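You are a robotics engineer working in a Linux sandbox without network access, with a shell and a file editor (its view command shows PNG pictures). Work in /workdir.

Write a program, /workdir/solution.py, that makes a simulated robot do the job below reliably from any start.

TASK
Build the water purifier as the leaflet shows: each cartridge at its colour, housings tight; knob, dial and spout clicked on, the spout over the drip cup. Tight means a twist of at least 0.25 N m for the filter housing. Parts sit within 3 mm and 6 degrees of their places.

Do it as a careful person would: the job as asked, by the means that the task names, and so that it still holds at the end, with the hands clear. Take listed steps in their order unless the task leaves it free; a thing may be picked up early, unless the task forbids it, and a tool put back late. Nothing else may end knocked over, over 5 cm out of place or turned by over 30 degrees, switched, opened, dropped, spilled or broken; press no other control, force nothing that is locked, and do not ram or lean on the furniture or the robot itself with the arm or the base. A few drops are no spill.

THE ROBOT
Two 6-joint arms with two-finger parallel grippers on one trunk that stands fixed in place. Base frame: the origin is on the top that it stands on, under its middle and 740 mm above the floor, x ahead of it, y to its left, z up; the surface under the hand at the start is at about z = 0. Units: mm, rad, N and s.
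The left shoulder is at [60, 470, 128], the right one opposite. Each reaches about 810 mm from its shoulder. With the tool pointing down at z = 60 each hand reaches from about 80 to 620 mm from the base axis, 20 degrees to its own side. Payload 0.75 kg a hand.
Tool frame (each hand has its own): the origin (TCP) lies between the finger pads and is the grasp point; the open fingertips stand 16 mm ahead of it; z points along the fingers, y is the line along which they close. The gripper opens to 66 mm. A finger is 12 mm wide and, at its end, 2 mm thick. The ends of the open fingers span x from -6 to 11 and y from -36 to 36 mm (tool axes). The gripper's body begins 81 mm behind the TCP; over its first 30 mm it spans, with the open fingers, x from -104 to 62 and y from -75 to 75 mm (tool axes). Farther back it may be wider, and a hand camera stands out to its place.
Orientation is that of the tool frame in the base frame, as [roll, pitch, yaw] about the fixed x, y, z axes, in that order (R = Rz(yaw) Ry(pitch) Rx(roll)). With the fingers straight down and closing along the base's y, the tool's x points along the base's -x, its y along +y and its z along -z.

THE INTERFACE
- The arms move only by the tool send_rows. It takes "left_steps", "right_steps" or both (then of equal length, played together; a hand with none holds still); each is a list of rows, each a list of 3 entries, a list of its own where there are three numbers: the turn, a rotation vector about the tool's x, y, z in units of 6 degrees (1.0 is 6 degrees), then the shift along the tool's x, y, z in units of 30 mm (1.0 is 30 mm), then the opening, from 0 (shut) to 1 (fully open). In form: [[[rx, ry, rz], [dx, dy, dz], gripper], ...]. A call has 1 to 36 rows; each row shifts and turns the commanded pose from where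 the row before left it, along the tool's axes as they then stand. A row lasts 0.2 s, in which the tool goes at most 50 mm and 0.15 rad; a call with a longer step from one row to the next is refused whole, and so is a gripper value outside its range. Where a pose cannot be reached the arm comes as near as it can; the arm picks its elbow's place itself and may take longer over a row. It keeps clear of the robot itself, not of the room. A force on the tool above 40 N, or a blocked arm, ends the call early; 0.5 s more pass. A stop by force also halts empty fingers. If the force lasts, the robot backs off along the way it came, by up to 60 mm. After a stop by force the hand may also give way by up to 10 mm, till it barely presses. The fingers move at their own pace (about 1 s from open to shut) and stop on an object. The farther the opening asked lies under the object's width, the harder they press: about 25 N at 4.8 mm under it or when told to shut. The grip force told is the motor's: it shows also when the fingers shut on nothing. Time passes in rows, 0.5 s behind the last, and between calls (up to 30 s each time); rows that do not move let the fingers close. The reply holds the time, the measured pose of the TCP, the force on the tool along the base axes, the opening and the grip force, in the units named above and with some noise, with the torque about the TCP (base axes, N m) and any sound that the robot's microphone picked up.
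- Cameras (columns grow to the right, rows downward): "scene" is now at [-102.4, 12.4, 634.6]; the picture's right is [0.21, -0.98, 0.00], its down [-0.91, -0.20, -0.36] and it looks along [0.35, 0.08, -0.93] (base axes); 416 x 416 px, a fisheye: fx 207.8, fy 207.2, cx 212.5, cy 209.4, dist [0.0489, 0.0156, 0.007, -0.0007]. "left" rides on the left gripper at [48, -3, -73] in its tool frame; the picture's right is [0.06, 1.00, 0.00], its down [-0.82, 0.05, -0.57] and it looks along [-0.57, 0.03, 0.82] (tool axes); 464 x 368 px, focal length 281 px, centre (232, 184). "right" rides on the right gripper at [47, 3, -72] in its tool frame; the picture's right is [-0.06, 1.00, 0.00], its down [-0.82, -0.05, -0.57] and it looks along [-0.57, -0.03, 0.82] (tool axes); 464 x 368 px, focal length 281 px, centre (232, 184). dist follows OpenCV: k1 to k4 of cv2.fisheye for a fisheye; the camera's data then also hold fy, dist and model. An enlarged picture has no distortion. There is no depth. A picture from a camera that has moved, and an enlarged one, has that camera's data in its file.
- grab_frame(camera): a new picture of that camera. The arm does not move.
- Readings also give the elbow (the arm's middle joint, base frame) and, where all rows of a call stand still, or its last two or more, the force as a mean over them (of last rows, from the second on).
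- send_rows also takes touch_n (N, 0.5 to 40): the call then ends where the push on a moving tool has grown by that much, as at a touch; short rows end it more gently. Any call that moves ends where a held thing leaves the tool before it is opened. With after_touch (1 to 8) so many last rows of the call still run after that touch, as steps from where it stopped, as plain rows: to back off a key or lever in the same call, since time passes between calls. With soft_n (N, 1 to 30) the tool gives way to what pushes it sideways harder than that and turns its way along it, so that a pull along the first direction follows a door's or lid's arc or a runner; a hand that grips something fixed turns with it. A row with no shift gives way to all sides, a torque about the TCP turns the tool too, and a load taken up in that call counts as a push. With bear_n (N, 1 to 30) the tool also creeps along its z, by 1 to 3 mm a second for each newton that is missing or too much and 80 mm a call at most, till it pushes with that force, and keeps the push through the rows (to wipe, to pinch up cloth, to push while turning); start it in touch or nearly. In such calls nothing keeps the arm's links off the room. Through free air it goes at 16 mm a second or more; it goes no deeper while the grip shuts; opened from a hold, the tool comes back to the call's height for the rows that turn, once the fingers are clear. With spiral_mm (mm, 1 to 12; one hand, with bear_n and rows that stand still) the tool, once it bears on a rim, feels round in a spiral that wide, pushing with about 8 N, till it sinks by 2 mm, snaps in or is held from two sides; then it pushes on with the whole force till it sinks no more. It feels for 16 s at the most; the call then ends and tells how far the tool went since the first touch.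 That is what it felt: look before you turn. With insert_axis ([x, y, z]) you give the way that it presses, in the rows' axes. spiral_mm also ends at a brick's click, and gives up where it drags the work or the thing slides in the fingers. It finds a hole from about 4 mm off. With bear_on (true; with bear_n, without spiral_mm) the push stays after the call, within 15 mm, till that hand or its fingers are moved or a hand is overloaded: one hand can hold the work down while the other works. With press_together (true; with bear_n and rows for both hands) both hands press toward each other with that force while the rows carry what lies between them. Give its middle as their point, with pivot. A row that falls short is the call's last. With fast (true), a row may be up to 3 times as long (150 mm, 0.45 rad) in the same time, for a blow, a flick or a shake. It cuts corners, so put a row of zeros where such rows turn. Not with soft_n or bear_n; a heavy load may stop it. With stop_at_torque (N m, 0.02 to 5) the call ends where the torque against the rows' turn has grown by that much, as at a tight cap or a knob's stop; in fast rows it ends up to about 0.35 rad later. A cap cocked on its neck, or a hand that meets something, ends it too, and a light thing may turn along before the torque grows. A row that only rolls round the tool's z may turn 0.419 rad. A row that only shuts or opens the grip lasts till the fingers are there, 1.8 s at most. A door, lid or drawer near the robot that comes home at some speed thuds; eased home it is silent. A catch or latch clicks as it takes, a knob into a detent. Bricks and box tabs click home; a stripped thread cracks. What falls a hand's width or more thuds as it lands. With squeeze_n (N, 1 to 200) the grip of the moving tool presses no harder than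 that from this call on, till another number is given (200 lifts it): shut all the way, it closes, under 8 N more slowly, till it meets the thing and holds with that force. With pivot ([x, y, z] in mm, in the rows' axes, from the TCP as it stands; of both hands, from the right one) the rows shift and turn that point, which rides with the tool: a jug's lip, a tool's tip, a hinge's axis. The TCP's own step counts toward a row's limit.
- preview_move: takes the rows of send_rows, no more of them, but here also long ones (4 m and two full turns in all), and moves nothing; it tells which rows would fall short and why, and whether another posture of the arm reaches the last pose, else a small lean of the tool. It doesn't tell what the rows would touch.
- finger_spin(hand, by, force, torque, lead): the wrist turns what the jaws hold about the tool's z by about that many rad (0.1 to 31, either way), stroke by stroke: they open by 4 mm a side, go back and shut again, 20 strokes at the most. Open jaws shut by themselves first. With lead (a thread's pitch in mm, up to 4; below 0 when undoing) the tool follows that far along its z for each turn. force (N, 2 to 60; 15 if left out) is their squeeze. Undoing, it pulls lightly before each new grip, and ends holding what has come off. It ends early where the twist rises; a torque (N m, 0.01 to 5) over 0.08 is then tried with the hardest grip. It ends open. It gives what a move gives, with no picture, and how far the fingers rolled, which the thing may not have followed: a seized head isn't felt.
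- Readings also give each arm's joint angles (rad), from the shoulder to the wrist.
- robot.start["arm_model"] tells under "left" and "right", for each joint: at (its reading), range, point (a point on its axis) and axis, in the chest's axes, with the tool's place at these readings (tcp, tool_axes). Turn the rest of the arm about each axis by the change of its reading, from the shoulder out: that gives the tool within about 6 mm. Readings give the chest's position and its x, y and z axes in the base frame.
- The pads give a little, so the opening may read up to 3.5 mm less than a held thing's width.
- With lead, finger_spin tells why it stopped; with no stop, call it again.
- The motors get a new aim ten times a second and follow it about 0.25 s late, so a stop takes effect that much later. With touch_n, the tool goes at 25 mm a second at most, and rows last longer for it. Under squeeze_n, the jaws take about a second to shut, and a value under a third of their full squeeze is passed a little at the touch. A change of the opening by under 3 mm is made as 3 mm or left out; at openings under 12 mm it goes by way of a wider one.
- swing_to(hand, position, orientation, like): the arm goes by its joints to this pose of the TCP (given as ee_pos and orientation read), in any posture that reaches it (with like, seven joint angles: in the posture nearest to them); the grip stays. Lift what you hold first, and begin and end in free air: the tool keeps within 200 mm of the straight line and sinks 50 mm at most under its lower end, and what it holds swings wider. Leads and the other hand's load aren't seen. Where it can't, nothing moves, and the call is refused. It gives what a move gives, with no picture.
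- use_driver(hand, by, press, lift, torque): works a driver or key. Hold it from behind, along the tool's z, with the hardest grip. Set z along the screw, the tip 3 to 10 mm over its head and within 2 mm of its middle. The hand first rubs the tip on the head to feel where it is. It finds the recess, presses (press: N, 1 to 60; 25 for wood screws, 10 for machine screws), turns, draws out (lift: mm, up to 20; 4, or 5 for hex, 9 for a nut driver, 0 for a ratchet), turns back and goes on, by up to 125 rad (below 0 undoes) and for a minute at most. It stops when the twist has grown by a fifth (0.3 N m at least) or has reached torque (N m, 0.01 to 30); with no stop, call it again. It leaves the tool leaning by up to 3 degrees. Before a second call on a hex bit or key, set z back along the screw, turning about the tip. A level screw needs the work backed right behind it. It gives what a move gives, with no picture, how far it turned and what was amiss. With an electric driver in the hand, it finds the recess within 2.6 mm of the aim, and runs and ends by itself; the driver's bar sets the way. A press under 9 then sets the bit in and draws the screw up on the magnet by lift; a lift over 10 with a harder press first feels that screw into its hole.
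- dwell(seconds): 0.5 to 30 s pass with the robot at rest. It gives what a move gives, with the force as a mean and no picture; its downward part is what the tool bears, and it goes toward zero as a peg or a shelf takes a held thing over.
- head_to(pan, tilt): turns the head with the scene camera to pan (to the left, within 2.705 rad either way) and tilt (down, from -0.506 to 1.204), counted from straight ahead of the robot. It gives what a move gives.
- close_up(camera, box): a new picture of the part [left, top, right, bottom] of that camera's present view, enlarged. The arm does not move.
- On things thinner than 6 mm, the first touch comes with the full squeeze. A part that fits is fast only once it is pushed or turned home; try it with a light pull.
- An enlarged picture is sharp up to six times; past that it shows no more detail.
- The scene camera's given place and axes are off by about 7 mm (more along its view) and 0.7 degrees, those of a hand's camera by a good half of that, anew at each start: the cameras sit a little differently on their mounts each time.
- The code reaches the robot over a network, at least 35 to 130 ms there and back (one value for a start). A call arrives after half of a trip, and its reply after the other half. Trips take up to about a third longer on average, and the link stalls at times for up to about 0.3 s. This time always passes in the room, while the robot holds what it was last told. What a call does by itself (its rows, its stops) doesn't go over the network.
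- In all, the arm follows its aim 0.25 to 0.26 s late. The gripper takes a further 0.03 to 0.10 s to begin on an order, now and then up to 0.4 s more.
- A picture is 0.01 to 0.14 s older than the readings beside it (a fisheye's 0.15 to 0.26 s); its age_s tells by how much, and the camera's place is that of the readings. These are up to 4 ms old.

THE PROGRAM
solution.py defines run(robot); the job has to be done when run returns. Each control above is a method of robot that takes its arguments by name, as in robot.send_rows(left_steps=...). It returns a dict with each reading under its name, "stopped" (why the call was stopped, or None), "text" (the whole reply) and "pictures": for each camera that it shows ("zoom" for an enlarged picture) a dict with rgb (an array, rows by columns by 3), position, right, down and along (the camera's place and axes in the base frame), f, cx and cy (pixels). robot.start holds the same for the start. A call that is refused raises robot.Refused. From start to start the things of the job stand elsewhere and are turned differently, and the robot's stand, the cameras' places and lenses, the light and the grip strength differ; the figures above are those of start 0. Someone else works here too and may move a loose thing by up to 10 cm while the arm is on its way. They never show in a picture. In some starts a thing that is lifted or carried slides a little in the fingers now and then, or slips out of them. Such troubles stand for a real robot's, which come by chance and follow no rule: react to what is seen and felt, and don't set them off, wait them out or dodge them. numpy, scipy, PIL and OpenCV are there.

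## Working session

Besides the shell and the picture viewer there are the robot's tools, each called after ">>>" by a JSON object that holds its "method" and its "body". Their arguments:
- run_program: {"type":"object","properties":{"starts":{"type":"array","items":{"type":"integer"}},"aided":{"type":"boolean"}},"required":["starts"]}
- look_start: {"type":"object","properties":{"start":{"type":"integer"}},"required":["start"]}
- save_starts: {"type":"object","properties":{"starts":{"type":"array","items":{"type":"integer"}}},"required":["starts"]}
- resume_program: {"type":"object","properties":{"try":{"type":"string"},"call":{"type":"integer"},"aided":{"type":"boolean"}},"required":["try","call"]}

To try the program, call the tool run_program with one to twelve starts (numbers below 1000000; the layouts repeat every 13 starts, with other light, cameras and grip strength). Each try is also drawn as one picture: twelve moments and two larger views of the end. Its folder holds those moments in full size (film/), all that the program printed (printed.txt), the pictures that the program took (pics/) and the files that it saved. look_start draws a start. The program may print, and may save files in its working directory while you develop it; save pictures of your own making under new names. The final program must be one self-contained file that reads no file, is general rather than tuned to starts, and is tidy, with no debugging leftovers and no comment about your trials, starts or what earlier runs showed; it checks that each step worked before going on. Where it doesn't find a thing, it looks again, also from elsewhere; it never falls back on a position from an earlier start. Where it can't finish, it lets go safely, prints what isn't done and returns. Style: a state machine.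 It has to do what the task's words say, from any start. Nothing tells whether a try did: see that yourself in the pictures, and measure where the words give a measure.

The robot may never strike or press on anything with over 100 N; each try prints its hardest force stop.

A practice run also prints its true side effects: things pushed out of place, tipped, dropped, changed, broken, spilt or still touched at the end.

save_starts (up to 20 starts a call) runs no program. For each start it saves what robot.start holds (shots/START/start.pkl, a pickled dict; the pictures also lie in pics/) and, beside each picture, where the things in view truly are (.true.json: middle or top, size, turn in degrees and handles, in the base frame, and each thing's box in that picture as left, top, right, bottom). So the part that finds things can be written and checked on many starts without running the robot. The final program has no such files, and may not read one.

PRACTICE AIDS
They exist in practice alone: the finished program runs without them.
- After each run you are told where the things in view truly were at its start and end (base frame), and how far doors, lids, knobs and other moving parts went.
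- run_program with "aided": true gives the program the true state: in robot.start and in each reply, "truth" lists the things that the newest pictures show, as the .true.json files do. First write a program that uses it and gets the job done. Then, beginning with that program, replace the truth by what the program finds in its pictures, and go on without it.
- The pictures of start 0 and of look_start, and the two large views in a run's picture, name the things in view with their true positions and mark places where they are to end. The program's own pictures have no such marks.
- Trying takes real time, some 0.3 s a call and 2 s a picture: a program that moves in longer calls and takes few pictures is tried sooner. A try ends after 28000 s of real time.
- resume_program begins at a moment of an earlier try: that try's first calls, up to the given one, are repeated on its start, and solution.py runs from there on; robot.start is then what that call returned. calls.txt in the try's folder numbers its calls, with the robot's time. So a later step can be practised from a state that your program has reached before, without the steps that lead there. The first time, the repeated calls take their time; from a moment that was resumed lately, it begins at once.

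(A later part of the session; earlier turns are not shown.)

```bash
cd /workdir/dev; ls STOP 2>/dev/null; python3 build.py t_spy.py; cat src/80_job.py
```

```text
# ----------------------------------------------------------------- the job

MOST_TRIES = 10
THREAD = 2 * np.pi * BOWL.drop / PITCH  # how far a housing turns till it meets its ring
TWIST = 0.55  # N m at the wrist, which leaves the housing's share well over what is asked
PROBES = [far * turn(2, angle * DEG)[:, 0] for far, first in ((1, 0), (1.8, 30))
          for angle in first + np.array([0, 120, 240, 300, 60, 180])] + [np.zeros(3)]
SEARCH_SPOTS = ((280, 80), (480, 100), (450, 340), (260, 300), (330, 520), (120, 220))
HEAD_POSES = ((0.0, 1.0), (0.35, 0.85), (-0.35, 1.15))
# The hands' views of the base for the calibration: lean, roll, distance and place along the base.
CALIBRATION_VIEWS = ((0.2, 0, 260, 0), (0.1, 1.3, 210, -50), (0.1, -1.3, 210, 50), (-0.55, 2.6, 220, 0),
                     (-0.55, -2.6, 220, 0), (0.45, 0, 240, 0), (-0.2, 0, 260, 0))


class Job:
    """The state machine. Each state is a method that returns the next state."""

    def __init__(self, robot):
        self.rig = Rig(robot)
        self.head = HeadCamera(self.rig)
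        self.calibration = self.bench = None
        self.part = self.move = self.stroke = None
        self.grip = None  # the held part's pose in the tool's frame
        self.bias = np.eye(4)  # from where the base is to where the working hand finds it
        self.false_starts = 0

    @property
    def arm(self):
        return self.move.arm

    @property
    def kind(self):
        return self.part.kind

    @property
    def goal(self):
        return self.bias @ self.move.goal

    @property
    def entry(self):
        return self.bench.entry(self.part, self.move.goal)

    # moving about

    def other(self, arm):
        return self.rig.arms[arm is self.rig.arms[0]]

    def obstacles(self, arm):
        solids = self.other(arm).solids()
        if self.grip is None:
            return solids + (self.bench.solids() if self.bench else [])
        if arm is not self.arm:
            solids += [solid.placed(self.arm.pose @ self.grip) for solid in self.kind.shape.solids]
        return solids + self.bench.solids(self.part)

    def go(self, arm, pose):
        """Takes a hand, with what it holds, to a pose through free air."""
        if not arm.aim_known:
            arm.rest()
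        points = hand_points(arm.opening)
        if self.grip is not None and arm is self.arm:
            points = np.vstack([points, carry(self.grip, surface_points(self.kind.shape))])
        arm.travel(plan_path(arm, arm.solve(pose)[0], points, self.obstacles(arm)))

    def park(self, but=None):
        """Takes the hands out of each other's way and out of the head camera's view."""
        for arm in self.rig.arms:
            rest = pose_of(tool_axes(0, 0), arm.told_shoulder + (230, -30 * arm.sign, 170))
            if arm is not but and np.linalg.norm(step_between(arm.pose, rest)[3:]) > 40:
                self.go(arm, rest)

    def viewpoints(self, arm, target, axes, distances):
        """Of the tool poses that point the camera at a target, those that the arm can take with room to spare."""
        ahead = carry(arm.mount, unit(np.array([0, -0.2, 1])) * distances[:, None])
        poses = pose_of(axes, target - (axes @ ahead[..., None])[..., 0])
        poses = poses[arm.solve(poses)[1] > 0.05]
        return poses[arm_clearance(arm, arm.solve(poses)[0], hand_points(FULL_OPENING), self.obstacles(arm), 60) > 55]

    def aim_camera(self, arm, target, lean, roll, distance):
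        """Points a hand's camera at a target, about as asked. Returns whether the arm can do that."""
        bearing = np.arctan2(*(target - arm.shoulder)[1::-1])
        rolled, farther, pitch = grid((1, 0.8), (0, 50, -30), 0.15 * np.arange(5)).T
        axes = turn(2, bearing) @ turn(1, -pitch) @ tool_axes(roll * rolled, lean)
        poses = self.viewpoints(arm, target, axes, distance + farther)
        if len(poses):
            self.go(arm, poses[0])
        return len(poses) > 0

    def tool_for(self, goal):
        """The tool's pose that has the held part at a goal."""
        if not self.kind.shape.round:
            return goal @ inverse(self.grip)
        axes = self.move.put[:3, :3]
        axes = swing(axes @ self.grip[:3, 2], goal[:3, 2]) @ axes
        return pose_of(axes, goal[:3, 3] - axes @ self.grip[:3, 3])

    def over_goal(self, height):
        return shifted(self.tool_for(self.goal), UP * height)

    def centre(self, height):
        """Brings the held part's foot to so far over its goal, and well onto the goal's axis."""
        self.arm.glide(self.over_goal(height), 30, touch_n=20)
        error = self.arm.settle(self.over_goal(height), 0.6, self.grip[:3, 3], upright=0.25)
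        say('centred %.1f' % error, self.held_miss())  #dev

    def descend(self, height):
        """Lowers the held part till its foot is so far over its goal. Returns how much is left of the way."""
        for _ in range(2):
            self.arm.follow(self.arm.line(self.over_goal(height), 22), free=False, touch_n=20)
            self.check_hold()
            say('down to %.0f' % height, self.held_miss(), self.arm.reads('contact_force'))  #dev
            if self.held_miss()[2] - height < 1.5 or self.arm.reads("contact_force")[2] > 8:
                break
        return self.held_miss()[2] - height

    def feel_down(self, height, pitch):
        """Lowers the held part; where it stands on something, lifts it and tries a pitch or two to the sides."""
        bias = self.bias
        for probe in PROBES:
            left = self.descend(height)
            if left < 3.5:
                return
            self.bias = shifted(bias, pitch * probe)
            self.centre(height + left + 4)
        raise Trouble(f"the {self.part.name} does not go on")

    def along_stroke(self, angles, turned):
        """Joints at angles of the screwing stroke, for a housing that has been turned on so far."""
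        steps = np.asarray(angles) / SPIN_STEP
        before = np.clip(steps.astype(int), 0, len(self.stroke) - 2)
        sunk = -UP * np.minimum(np.broadcast_to(turned, steps.shape), THREAD)[:, None] * PITCH / (2 * np.pi)
        a, b = (self.arm.solve(shifted(self.stroke[before + i], sunk))[0] for i in (0, 1))
        return a + (b - a) * (steps - before)[:, None]

    # looking and feeling

    def holds(self):
        return -4 < self.arm.opening - self.kind.width < 2.5

    def check_hold(self):
        if not self.holds():
            raise Trouble(f"the {self.part.name} is not in the fingers")

    def clicked(self):
        return [sound for sound in self.rig.sounds if sound in ("snap", "pop")][-1:] == ["snap"]

    def held_miss(self):
        """How far the held part's foot is from its goal."""
        return (self.arm.pose @ self.grip)[:3, 3] - self.goal[:3, 3]

    def lay_out(self, view):
        """Starts the picture of the table afresh."""
        self.bench = Bench(self.rig.arms, self.calibration.base)
        scan = Scan(view, self.bench)
        scan.find_base()
        self.bench.fixtures += scan.find_leaflet()
        scan.find_loose_things()

    def close_look(self, pose):
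        return self.arm.close_look(carry(pose, self.kind.shape.centre), self.kind.shape.size)

    def side_look(self):
        """The free hand's picture of the held part, as nearly along the fingers' line as it can be had."""
        arm, shape, held = self.other(self.arm), self.kind.shape, self.arm.pose @ self.grip
        target, marks = carry(held, shape.centre * 0.8), carry(held, surface_points(shape)[::3])
        bearings, leans, distances = grid(np.arange(0, 360, 12) * DEG, (0.2, 0.45, 0.7, 0.95), (240, 310, 400, 520)).T
        poses = self.viewpoints(arm, target, tool_axes(bearings, leans), distances)
        if not len(poses):
            return []
        blockers = self.bench.solids(self.part) + self.arm.solids()

        def merit(pose):
            eye = carry(pose, arm.mount[:3, 3])
            hidden = np.any([solid.hides(marks, eye, 2.0) for solid in blockers], 0)
            across = abs(unit(eye - target) @ self.arm.pose[:3, 1])
            return (1 - np.average(hidden, weights=np.exp(-marks[:, 2] / 60))) * (0.3 + across) - np.linalg.norm(
                eye - target) / 1500

        self.go(arm, max(poses, key=merit))
        views = arm.close_look(target, 1.2 * shape.size)
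        self.park(but=self.arm)
        for view in views:
            for points in self.arm.outline():
                view.cover(points, view.f / 70)
        base = self.bias @ self.bench.base
        seen = self.fit_base(views[0], base, [0.003, 0.003, 0.005, 2, 2, 1])
        if seen is not None:
            views[-1].pose = base @ inverse(seen) @ views[-1].pose
        return views[-1:]

    def fit_base(self, view, base, spread):
        """The pose of the base in a picture of the part's seat, or None."""
        seat = pose_of(place=self.part.seat[:3, 3])
        blockers = [solid for part in self.bench.parts if part.home for solid in part.solids]
        blockers += [solid.placed(self.arm.pose @ self.grip) for solid in self.kind.shape.blinds]
        fit = fit_shape([view], About(BASE, seat[:3, 3]), base @ seat, spread, 3.5, blockers)
        say('base found %.2f vis %.2f' % (fit.found, fit.visible), step_between(base @ seat, fit.pose) / [DEG, DEG, DEG, 1, 1, 1], 'sd', np.sqrt(np.diag(np.linalg.inv(fit.information + np.diag([1e5, 1e5, 4e4, .7, .7, 2]))))[3:]); show('base', view, [(About(BASE, seat[:3, 3]), fit.pose)])  #dev
        return fit.pose @ inverse(seat) if fit.found > 0.4 and fit.visible > 0.02 else None

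    def sight(self, pose, doubt, heights, tilt, expected=False):
        """Fits the part within so many mm of a pose, near one of the heights over it, and tilted by about so much."""
        shape, views = self.kind.shape, self.close_look(pose)
        turns = [0.0] if shape.round and abs(pose[2, 2]) > 0.9 else span(0.15, 0.03 + tilt / 3)
        tilts, shifts = span(2 * tilt, 0.07), span(doubt, 1.5 + 5 * tilt)
        about = pose_of(place=carry(pose, shape.centre))
        guesses = nudged(about, grid(tilts, tilts, turns, shifts, shifts, heights)) @ inverse(about) @ pose
        spread = [tilt, tilt, 0.03, min(doubt / 2, 4), min(doubt / 2, 4), 2 if len(heights) > 1 else 0.5]
        fit = seek_shape(views, shape, guesses, spread, self.bench.solids(self.part), likely=[pose] * expected)
        say('sight', self.part.name, 'found %.2f/%.2f vis %.2f' % (fit.found, fit.outline, fit.visible), step_between(pose, fit.pose) / [DEG, DEG, DEG, 1, 1, 1], 'truth', versus(self, fit.pose)); show('sight', views[-1], [(shape, fit.pose)])  #dev
        return fit

    def measure_grip(self):
        """Finds how the part sits in the fingers. Returns whether it has slid far."""
        tool, pinch = self.arm.pose, pose_of(place=carry(inverse(self.grip), PINCH))
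        views = (self.side_look() if self.kind.long else []) + self.close_look(tool @ self.grip)
        shape = About(self.kind.shape, pinch[:3, 3])
        slides = span(min(self.kind.shape.height / 2 + 4, 24), 1.5)
        guesses = tool @ nudged(self.grip @ pinch, grid([0], span(0.4, 0.04), [0], slides, [0], slides))
        sway = 0.05 if self.kind.wall else 0.015
        fit = seek_shape(views, shape, guesses, [sway, 0.04, sway, 2, 0.7, 2], self.bench.solids(self.part),
                         tool[:3, :3], [tool @ self.grip @ pinch])
        slide = step_between(self.grip @ pinch, inverse(tool) @ fit.pose)
        say('grip %.2f/%.2f vis %.2f' % (fit.found, fit.outline, fit.visible), slide / [DEG, DEG, DEG, 1, 1, 1], 'opening', self.arm.opening, 'truth', versus(self, fit.pose @ inverse(pinch)), 'before', versus(self, tool @ self.grip)); show('grip', views[-1], [(shape, fit.pose)]); self.kind.long and show('side', views[0], [(shape, fit.pose)])  #dev
        if fit.outline < 0.45:
            return False
        self.grip = inverse(tool) @ fit.pose @ inverse(pinch)
        return np.linalg.norm(slide[:3]) > 0.15 or np.linalg.norm(slide[3:]) > 7

    def measure_goal(self):
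        """Finds the base by the hand that holds the part over it, or else checks it by the head."""
        base = self.bench.base
        seen = self.fit_base(self.arm.look(), base, [0.003, 0.003, 0.005, 1.2, 1.2, 0.7])
        if seen is not None:
            self.bias = seen @ inverse(base)
            return
        Scan(self.head.look(), self.bench).find_base()
        if self.bench.base is not base:
            self.move.goal = self.bench.base @ inverse(base) @ self.move.goal
            raise Trouble("the base has been shifted")

    # states: getting ready

    def orient(self):
        """Finds the base and what stands around it."""
        self.park()
        self.head.turn_to(*HEAD_POSES[self.false_starts % len(HEAD_POSES)])
        view = self.head.look()
        fit = find_base(view)
        say('base', fit.pose[:3, 3], heading(fit.pose) / DEG, fit.found, fit.visible)  #dev
        if fit.found < 0.5:
            raise Trouble("the base is not to be seen")
        self.calibration = Calibration(self.rig.arms, self.head, view, fit)
        self.lay_out(view)
        return self.calibrate

    def calibrate(self):
        """Lets each hand look at its fingers, and at the base from several sides."""
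        calibration = self.calibration
        for arm in self.rig.arms:
            fingers_seen, seen = calibration.see_fingers(arm), 0
            calibration.solve()
            for lean, roll, distance, along in CALIBRATION_VIEWS:
                if self.aim_camera(arm, carry(calibration.base, (along, 0, DECK)), lean, roll, distance):
                    fingers_seen = fingers_seen or calibration.see_fingers(arm)
                    seen += calibration.see_base(arm, (0.16, 0.08, 0.05)[min(seen, 2)])
                    say(arm.side, fingers_seen, seen, arm.offsets * 100, step_between(arm.told_mount, arm.mount) * [100, 100, 100, 1, 1, 1], calibration.base[:2, 3], heading(calibration.base) / DEG)  #dev
            self.park()
            if seen < 4 - bool(self.false_starts) or not fingers_seen:
                raise Trouble(f"the {arm.side} hand has not seen enough to be calibrated")
        say('misses', np.linalg.norm(calibration.misses(calibration.state)[39:].reshape(-1, 6), axis=1))  #dev
        self.lay_out(self.head.look())
        if self.bench.base is not calibration.base:
            raise Trouble("the base has been shifted during the calibration")
        return self.choose

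    # states: fetching a part

    def choose(self):
        """Goes on to the leaflet's next step."""
        self.part = next((part for part in self.bench.parts if not part.done), None)
        if self.part is None:
            return self.finish
        return self.seize if self.part.home else self.survey

    def survey(self):
        """Looks over the table, where things may have been moved."""
        self.park()
        scan = Scan(self.head.look(), self.bench)
        scan.find_base()
        scan.find_loose_things()
< truncated lines 291-301 >
...s:
            self.park(but=arm)
            if self.aim_camera(arm, np.r_[spot, 0], -0.35, roll, distance):
                Scan(arm.look(), self.bench).find_part(part)
                if part.pose is not None:
                    return self.review
        if not self.bench.supply(part):
            raise Trouble(f"the {part.name} is not to be seen")
        return self.plan

    def review(self):
        """A part that has fallen onto a seat may be where it belongs."""
        for twin in self.bench.twins(self.part) * (not self.kind.clicks):
            seat = self.bench.base @ twin.seat
            if self.part.pose[2, 2] > 0.95 and np.linalg.norm((self.part.pose - seat)[:3, 3] * (1, 1, 0.4)) < 7:
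                for arm in sorted(self.rig.arms, key=lambda arm: np.linalg.norm(arm.shoulder - seat[:3, 3])):
                    if self.aim_camera(arm, seat[:3, 3], 0.0, 0.0, 130 + self.kind.shape.size):
                        twin.swap(self.part)
                        self.part, self.bias, twin.losses = twin, np.eye(4), ()
                        self.move = Move(arm, arm.pose, arm.pose, 0.0, seat, True)
                        return self.inspect
        return self.plan

    def plan(self):
        self.move = self.bench.plan(self.part)
        say('PLAN', self.part.name, self.arm.side, 'merit %.2f' % self.move.merit, 'seat' if self.move.final else (self.move.goal[:2, 3], heading(self.move.goal) / DEG), 'leans %.0f %.0f' % (angle_between(self.move.take[:3, 2], -UP) / DEG, angle_between(self.move.put[:3, 2], -UP) / DEG), 'from', self.part.pose[:3, 3], 'truth', versus(self, self.part.pose))  #dev
        return self.approach

    def approach(self):
        self.park(but=self.arm)
        self.arm.set_jaw(spread_for(self.kind))
        self.go(self.arm, backed(self.move.take))
        return self.locate

    def locate(self):
        """Looks at the part from close by."""
        part = self.part
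        if self.kind is SWAN_NECK and self.bench.entry(part, part.pose):
            fit = self.sight(part.pose, 9, [0], 0.006)
        elif part.losses:
            fit = self.sight(part.pose, 12, span(6, 3), 0.11, expected=True)
        else:
            fit = self.sight(part.pose, 12, span(6, 2), 0.006 if part.pose[2, 2] > 0.999 else 0.02)
        if fit.outline < 0.5:
            part.lose(part.pose)
            raise Trouble(f"the {part.name} is not where it was")
        step = step_between(part.pose, fit.pose)
        self.move.take, part.pose = fit.pose @ inverse(part.pose) @ self.move.take, fit.pose
        if np.linalg.norm(step[3:]) > 14 or np.linalg.norm(step[:3]) > 0.12:
            return self.plan
        return self.grasp

    def grasp(self):
        arm, take, self.rig.sounds = self.arm, self.move.take, []
        arm.glide(backed(take, 38))
        arm.settle(backed(take, 38), 2.5)
        arm.glide(take, 25, touch_n=25)
        error = arm.settle(take, 1.0)
        miss = step_between(np.eye(4), inverse(arm.pose) @ take) * (0, 1, 0, 1, 0, 1)
        self.grip = nudged(np.eye(4), miss) @ inverse(take) @ self.part.pose
        arm.set_jaw(0)
        say('grasp err %.1f' % error, 'opening', arm.opening, 'force', arm.reads('finger_force'), 'shift', step_between(self.part.pose, arm.pose @ self.grip)[3:])  #dev
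        self.check_hold()
        return self.lift

    def lift(self):
        entry, held = self.bench.entry(self.part, self.part.pose), self.arm.pose @ self.grip
        if entry and self.kind is SWAN_NECK:  # leaning as it rests, it would wedge
            held = pose_of(swing(held[:3, 2], UP) @ held[:3, :3], held[:3, 3] + UP)
            self.arm.glide(held @ inverse(self.grip), 15)
        self.arm.glide(shifted(held @ inverse(self.grip), UP * max(entry + HOVER, LIFT)), 40)
        self.check_hold()
        self.part.losses = ()
        if not self.kind.long:
            self.measure_grip()
        return self.bring

    # states: putting it on

    def bring(self):
        """Carries the part over its goal, or over a free spot if the grip will not do for the goal."""
        if not self.bench.adapt(self.move, self.part, self.grip):
            self.move = self.bench.plan_rest(self.part, self.arm, self.grip)
        self.bias = np.eye(4)
        spare = min(self.kind.shape.height / 4, 25)  # a tall part may hang lower than it did
        overs = np.array([self.over_goal(max(self.entry + HOVER, LIFT) + spare * share) for share in (1, 0.5, 0)])
        self.go(self.arm, overs[np.argmax(np.r_[self.arm.solve(overs[:2])[1] > 0, True])])
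        return self.align

    def align(self):
        self.check_hold()
        if self.entry:
            self.measure_goal()
        if self.measure_grip():
            raise Trouble(f"the {self.part.name} has slid in the fingers")
        if not self.entry:
            return self.set_down
        return self.hook_ring if self.kind is SEAL else self.insert

    def set_down(self):
        self.arm.glide(self.over_goal(8), 40, touch_n=25)
        self.descend(-1.5)
        return self.release

    def hook_ring(self):
        """Dips the ring's free side over the head, draws it against the head and lowers the held side."""
        arm, tool = self.arm, self.tool_for(self.goal)
        side = unit((carry(tool, PINCH) - self.goal[:3, 3]) * (1, 1, 0))

        def at(height, beyond, tilt=HOOK_TILTS[0]):
            return shifted(tool @ self.grip @ hooked(inverse(self.grip), tilt), UP * height - side * beyond)

        arm.glide(at(28, 4), 30)
        arm.settle(at(28, 4), 1.0, self.grip[:3, 3], upright=0.4)
        dip = arm.solve(at(19, 4))[0]
        corners = [arm.joints, dip, dip, arm.pushing(at(19, 0), 2 * side),
                   arm.pushing(at(SEAL.drop, 0, HOOK_TILTS[1]), 2 * side - 1.5 * UP)]
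        arm.follow(np.concatenate([np.linspace(a, b, 6)[1:] for a, b in zip(corners, corners[1:])]), free=False)
        overshoot = self.held_miss() @ side
        say('hook', overshoot, self.held_miss(), arm.reads('contact_force'), 'side', side)  #dev
        arm.ease()
        self.check_hold()
        if overshoot > 4:
            raise Trouble(f"the {self.part.name} has not caught on its head")
        return self.release

    def insert(self):
        """Lowers the part onto its place, and feels for the way where it stands on something."""
        kind = self.kind
        lowest = (4 if self.move.final else 1) if kind.clicks else kind.drop - 1.5
        entered = max(self.entry - 7, lowest)
        self.centre(self.entry + 4)
        self.feel_down(entered, 4.5 if kind is BOWL else 1.5)
        if entered > lowest + 30:
            self.centre(lowest + 9)
        if entered > lowest:
            self.descend(lowest) if kind.clicks else self.feel_down(lowest, 1.5)
        return self.click if kind.clicks and self.move.final and not self.clicked() else self.release

    def click(self):
        for force in (25, 30, 30):
            self.arm.press(force)
            say('press', force, self.held_miss(), self.arm.reads('contact_force'), self.rig.sounds)  #dev
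            if self.clicked():
                return self.release
            if self.held_miss()[2] < -25:
                break
        raise Trouble(f"the {self.part.name} has not clicked on")

    def release(self):
        self.arm.set_jaw(spread_for(self.kind, letting_go=True))
        self.part.pose, self.grip = self.arm.pose @ self.grip, None
        self.arm.glide(backed(self.arm.pose), 60)
        return self.inspect

    def inspect(self):
        """Looks whether the part has stayed where it was put. A housing is proved by screwing it on."""
        part, final = self.part, self.move.final
        if not (final and self.kind is BOWL):
            if self.kind is SWAN_NECK:
                fit = self.sight(self.goal if final else self.goal @ SPOUT_LOOSE, 3, [0], 0.006, expected=True)
            else:
                heights = np.arange(-4, min(self.entry, 16) + 5, 2)
                fit = self.sight(self.goal, 6, heights, 0.11 if self.kind.wall else 0.02, expected=True)
            part.pose, miss = fit.pose, step_between(self.goal, fit.pose)
            if fit.outline < 0.4 and not (final and self.kind.clicks):
                part.lose(self.goal)
                raise Trouble(f"the {part.name} has not stayed where it was put")
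            if not final:
                return self.survey
            if self.kind.clicks:
                amiss = not self.clicked() or self.kind is SWAN_NECK and fit.outline > 0.65 and abs(miss[2]) > 6 * DEG
            else:
                amiss = np.linalg.norm(miss[3:]) > 4 or np.linalg.norm(miss[:2]) > 5 * DEG
            if amiss:
                raise Trouble(f"the {part.name} does not sit right")
        part.pose = shifted(self.bench.base @ part.seat, UP * BOWL.drop * (self.kind is BOWL))
        part.home, part.done, part.turned = True, self.kind is not BOWL, 0.0
        return self.choose

    # states: screwing a housing tight

    def seize(self):
        """Brings a hand round the top of a housing that stands on its thread."""
        arm, self.stroke = self.bench.plan_stroke(self.part)
        self.move = Move(arm, self.stroke[0], self.stroke[-1], 0.0)
        first = arm.forward(self.along_stroke([0.0], self.part.turned)[0])
        say('stroke', arm.side, len(self.stroke), first[:3, 3], angle_between(first[:3, 2], -UP) / DEG)  #dev
        self.park(but=arm)
        arm.set_jaw(FULL_OPENING)
        self.go(arm, self.over_housing(first))
        arm.settle(self.over_housing(first), 2)
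        arm.glide(first, 25, touch_n=25)
        arm.settle(first, 1.5)
        return self.screw

    def over_housing(self, tool):
        return shifted(tool, UP * (self.part.pose[2, 3] + HOUSING.height + 32 - tool[2, 3]))

    def screw(self):
        """One stroke of the wrist; slowly where the end of the thread is near."""
        arm, part = self.arm, self.part
        arm.set_jaw(0)
        if arm.opening < FILTER.width + 5:
            part.lose(part.pose)
        self.check_hold()
        sweep, pace = (len(self.stroke) - 1) * SPIN_STEP, 0.03
        if part.turned < THREAD - 1.9:
            sweep, pace = min(sweep, THREAD - 1.5 - part.turned), 0.14
        angles = np.linspace(0, sweep, int(sweep / pace) + 2)[1:]
        before = arm.pose
        stopped = arm.follow(self.along_stroke(angles, part.turned + angles), free=False, stop_at_torque=0.15)
        tight = stopped and self.twist()
        swept = (np.arctan2(*before[1::-1, 1]) - np.arctan2(*arm.pose[1::-1, 1]) + 0.3) % (2 * np.pi) - 0.3
        part.turned += swept
        say('screw', stopped, 'turned %.2f' % part.turned, arm.reads('moment'), arm.opening)  #dev
        arm.set_jaw(FULL_OPENING if tight else LOOSE)
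        if stopped:
            arm.rest()
        if tight:
            return self.leave_housing
        if part.turned > 2 * THREAD:
            part.home = False
            raise Trouble(f"the {part.name} does not take the thread")
        arm.follow(self.along_stroke(np.linspace(swept, 0, int(abs(swept) / SPIN_STEP) + 2), part.turned))
        return self.screw

    def twist(self):
        """Turns on in small steps. Returns whether the housing holds against the twist."""
        for step in range(8):
            about = -UP @ self.arm.pose[:3, :3] * 0.02 / (6 * DEG)
            self.arm.send([[about.tolist(), [0, 0, 0], 0.0]] + [[[0, 0, 0], [0, 0, 0], 0.0]] * 3)
            twist = self.arm.reads("moment")[2]
            say('twist', self.arm.reads('moment'), self.arm.joints[5])  #dev
            if twist > TWIST or step > 1 and twist < 0.3:
                break
        return twist > TWIST

    def leave_housing(self):
        part = self.part
        self.arm.glide(self.over_housing(self.arm.pose), 60)
        if part.turned < THREAD - 1.2:
            raise Trouble(f"the {part.name} binds before the end of its thread")
        part.pose, part.done = self.bench.base @ part.seat, True
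        return self.choose

    # states: when something has gone wrong

    def recover(self, trouble):
        """The state to go on with after a trouble."""
        print(f"setback: {trouble}")
        if self.part is None:
            self.false_starts += 1
            return self.orient if self.false_starts < MOST_TRIES else self.give_up
        self.part.tries += 1
        if self.part.tries > MOST_TRIES:
            return self.give_up
        return self.withdraw if self.grip is not None and self.holds() else self.retreat

    def rise_clear(self):
        """Lifts the held part off whatever it is on."""
        entry = self.bench.entry(self.part, self.arm.pose @ self.grip)
        self.arm.rest()
        if entry:
            self.arm.glide(shifted(self.arm.pose, UP * (entry + HOVER)), 30)

    def withdraw(self):
        """Lifts the part off and tries again, now and then with a new grip."""
        self.rise_clear()
        self.check_hold()
        self.measure_grip()
        if self.part.tries % 3 == 0 and self.kind is not SWAN_NECK:
            self.move = self.bench.plan_rest(self.part, self.arm, self.grip)
        return self.bring

    def retreat(self):
        """Opens the empty hand and takes it back."""
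        if self.grip is not None:
            self.part.lose(self.arm.pose @ self.grip)
            self.grip = None
        if self.move is not None:
            arm, self.move = self.arm, None
            arm.set_jaw(max(arm.opening, FULL_OPENING if self.part.home else spread_for(self.kind, letting_go=True)))
            arm.rest()
            ways = np.array([backed(arm.pose, 75 if self.part.home else 45), shifted(arm.pose, 45 * UP)])
            able = arm.solve(ways)[1] > -0.1
            if able.any() and arm.pose[2, 3] < 180:
                arm.glide(ways[able.argmax()], 40)
        return self.choose

    def give_up(self):
        """Sets down what is held and takes the hands away."""
        try:
            if self.grip is not None and self.holds():
                self.rise_clear()
                self.move = self.bench.plan_rest(self.part, self.arm, self.grip)
                self.go(self.arm, self.over_goal(max(self.entry + HOVER, LIFT)))
                self.set_down()
        except (Trouble, self.rig.robot.Refused) as trouble:
            print(f"setback: {trouble}")
        with suppress(Trouble, self.rig.robot.Refused):
            self.retreat()
        return self.finish

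    def finish(self):
        """Takes the hands clear and tells what is left."""
        with suppress(Trouble, self.rig.robot.Refused):
            self.park()
        left = [part.name for part in (self.bench.parts if self.bench else leaflet_steps()) if not part.done]
        print("not done: " + ", ".join(left) if left else "the purifier is built")


def run(robot):
    job = Job(robot)
    state = job.orient
    while state:
        try:
            state = state()
        except (Trouble, robot.Refused) as trouble:
            state = job.recover(trouble)
```

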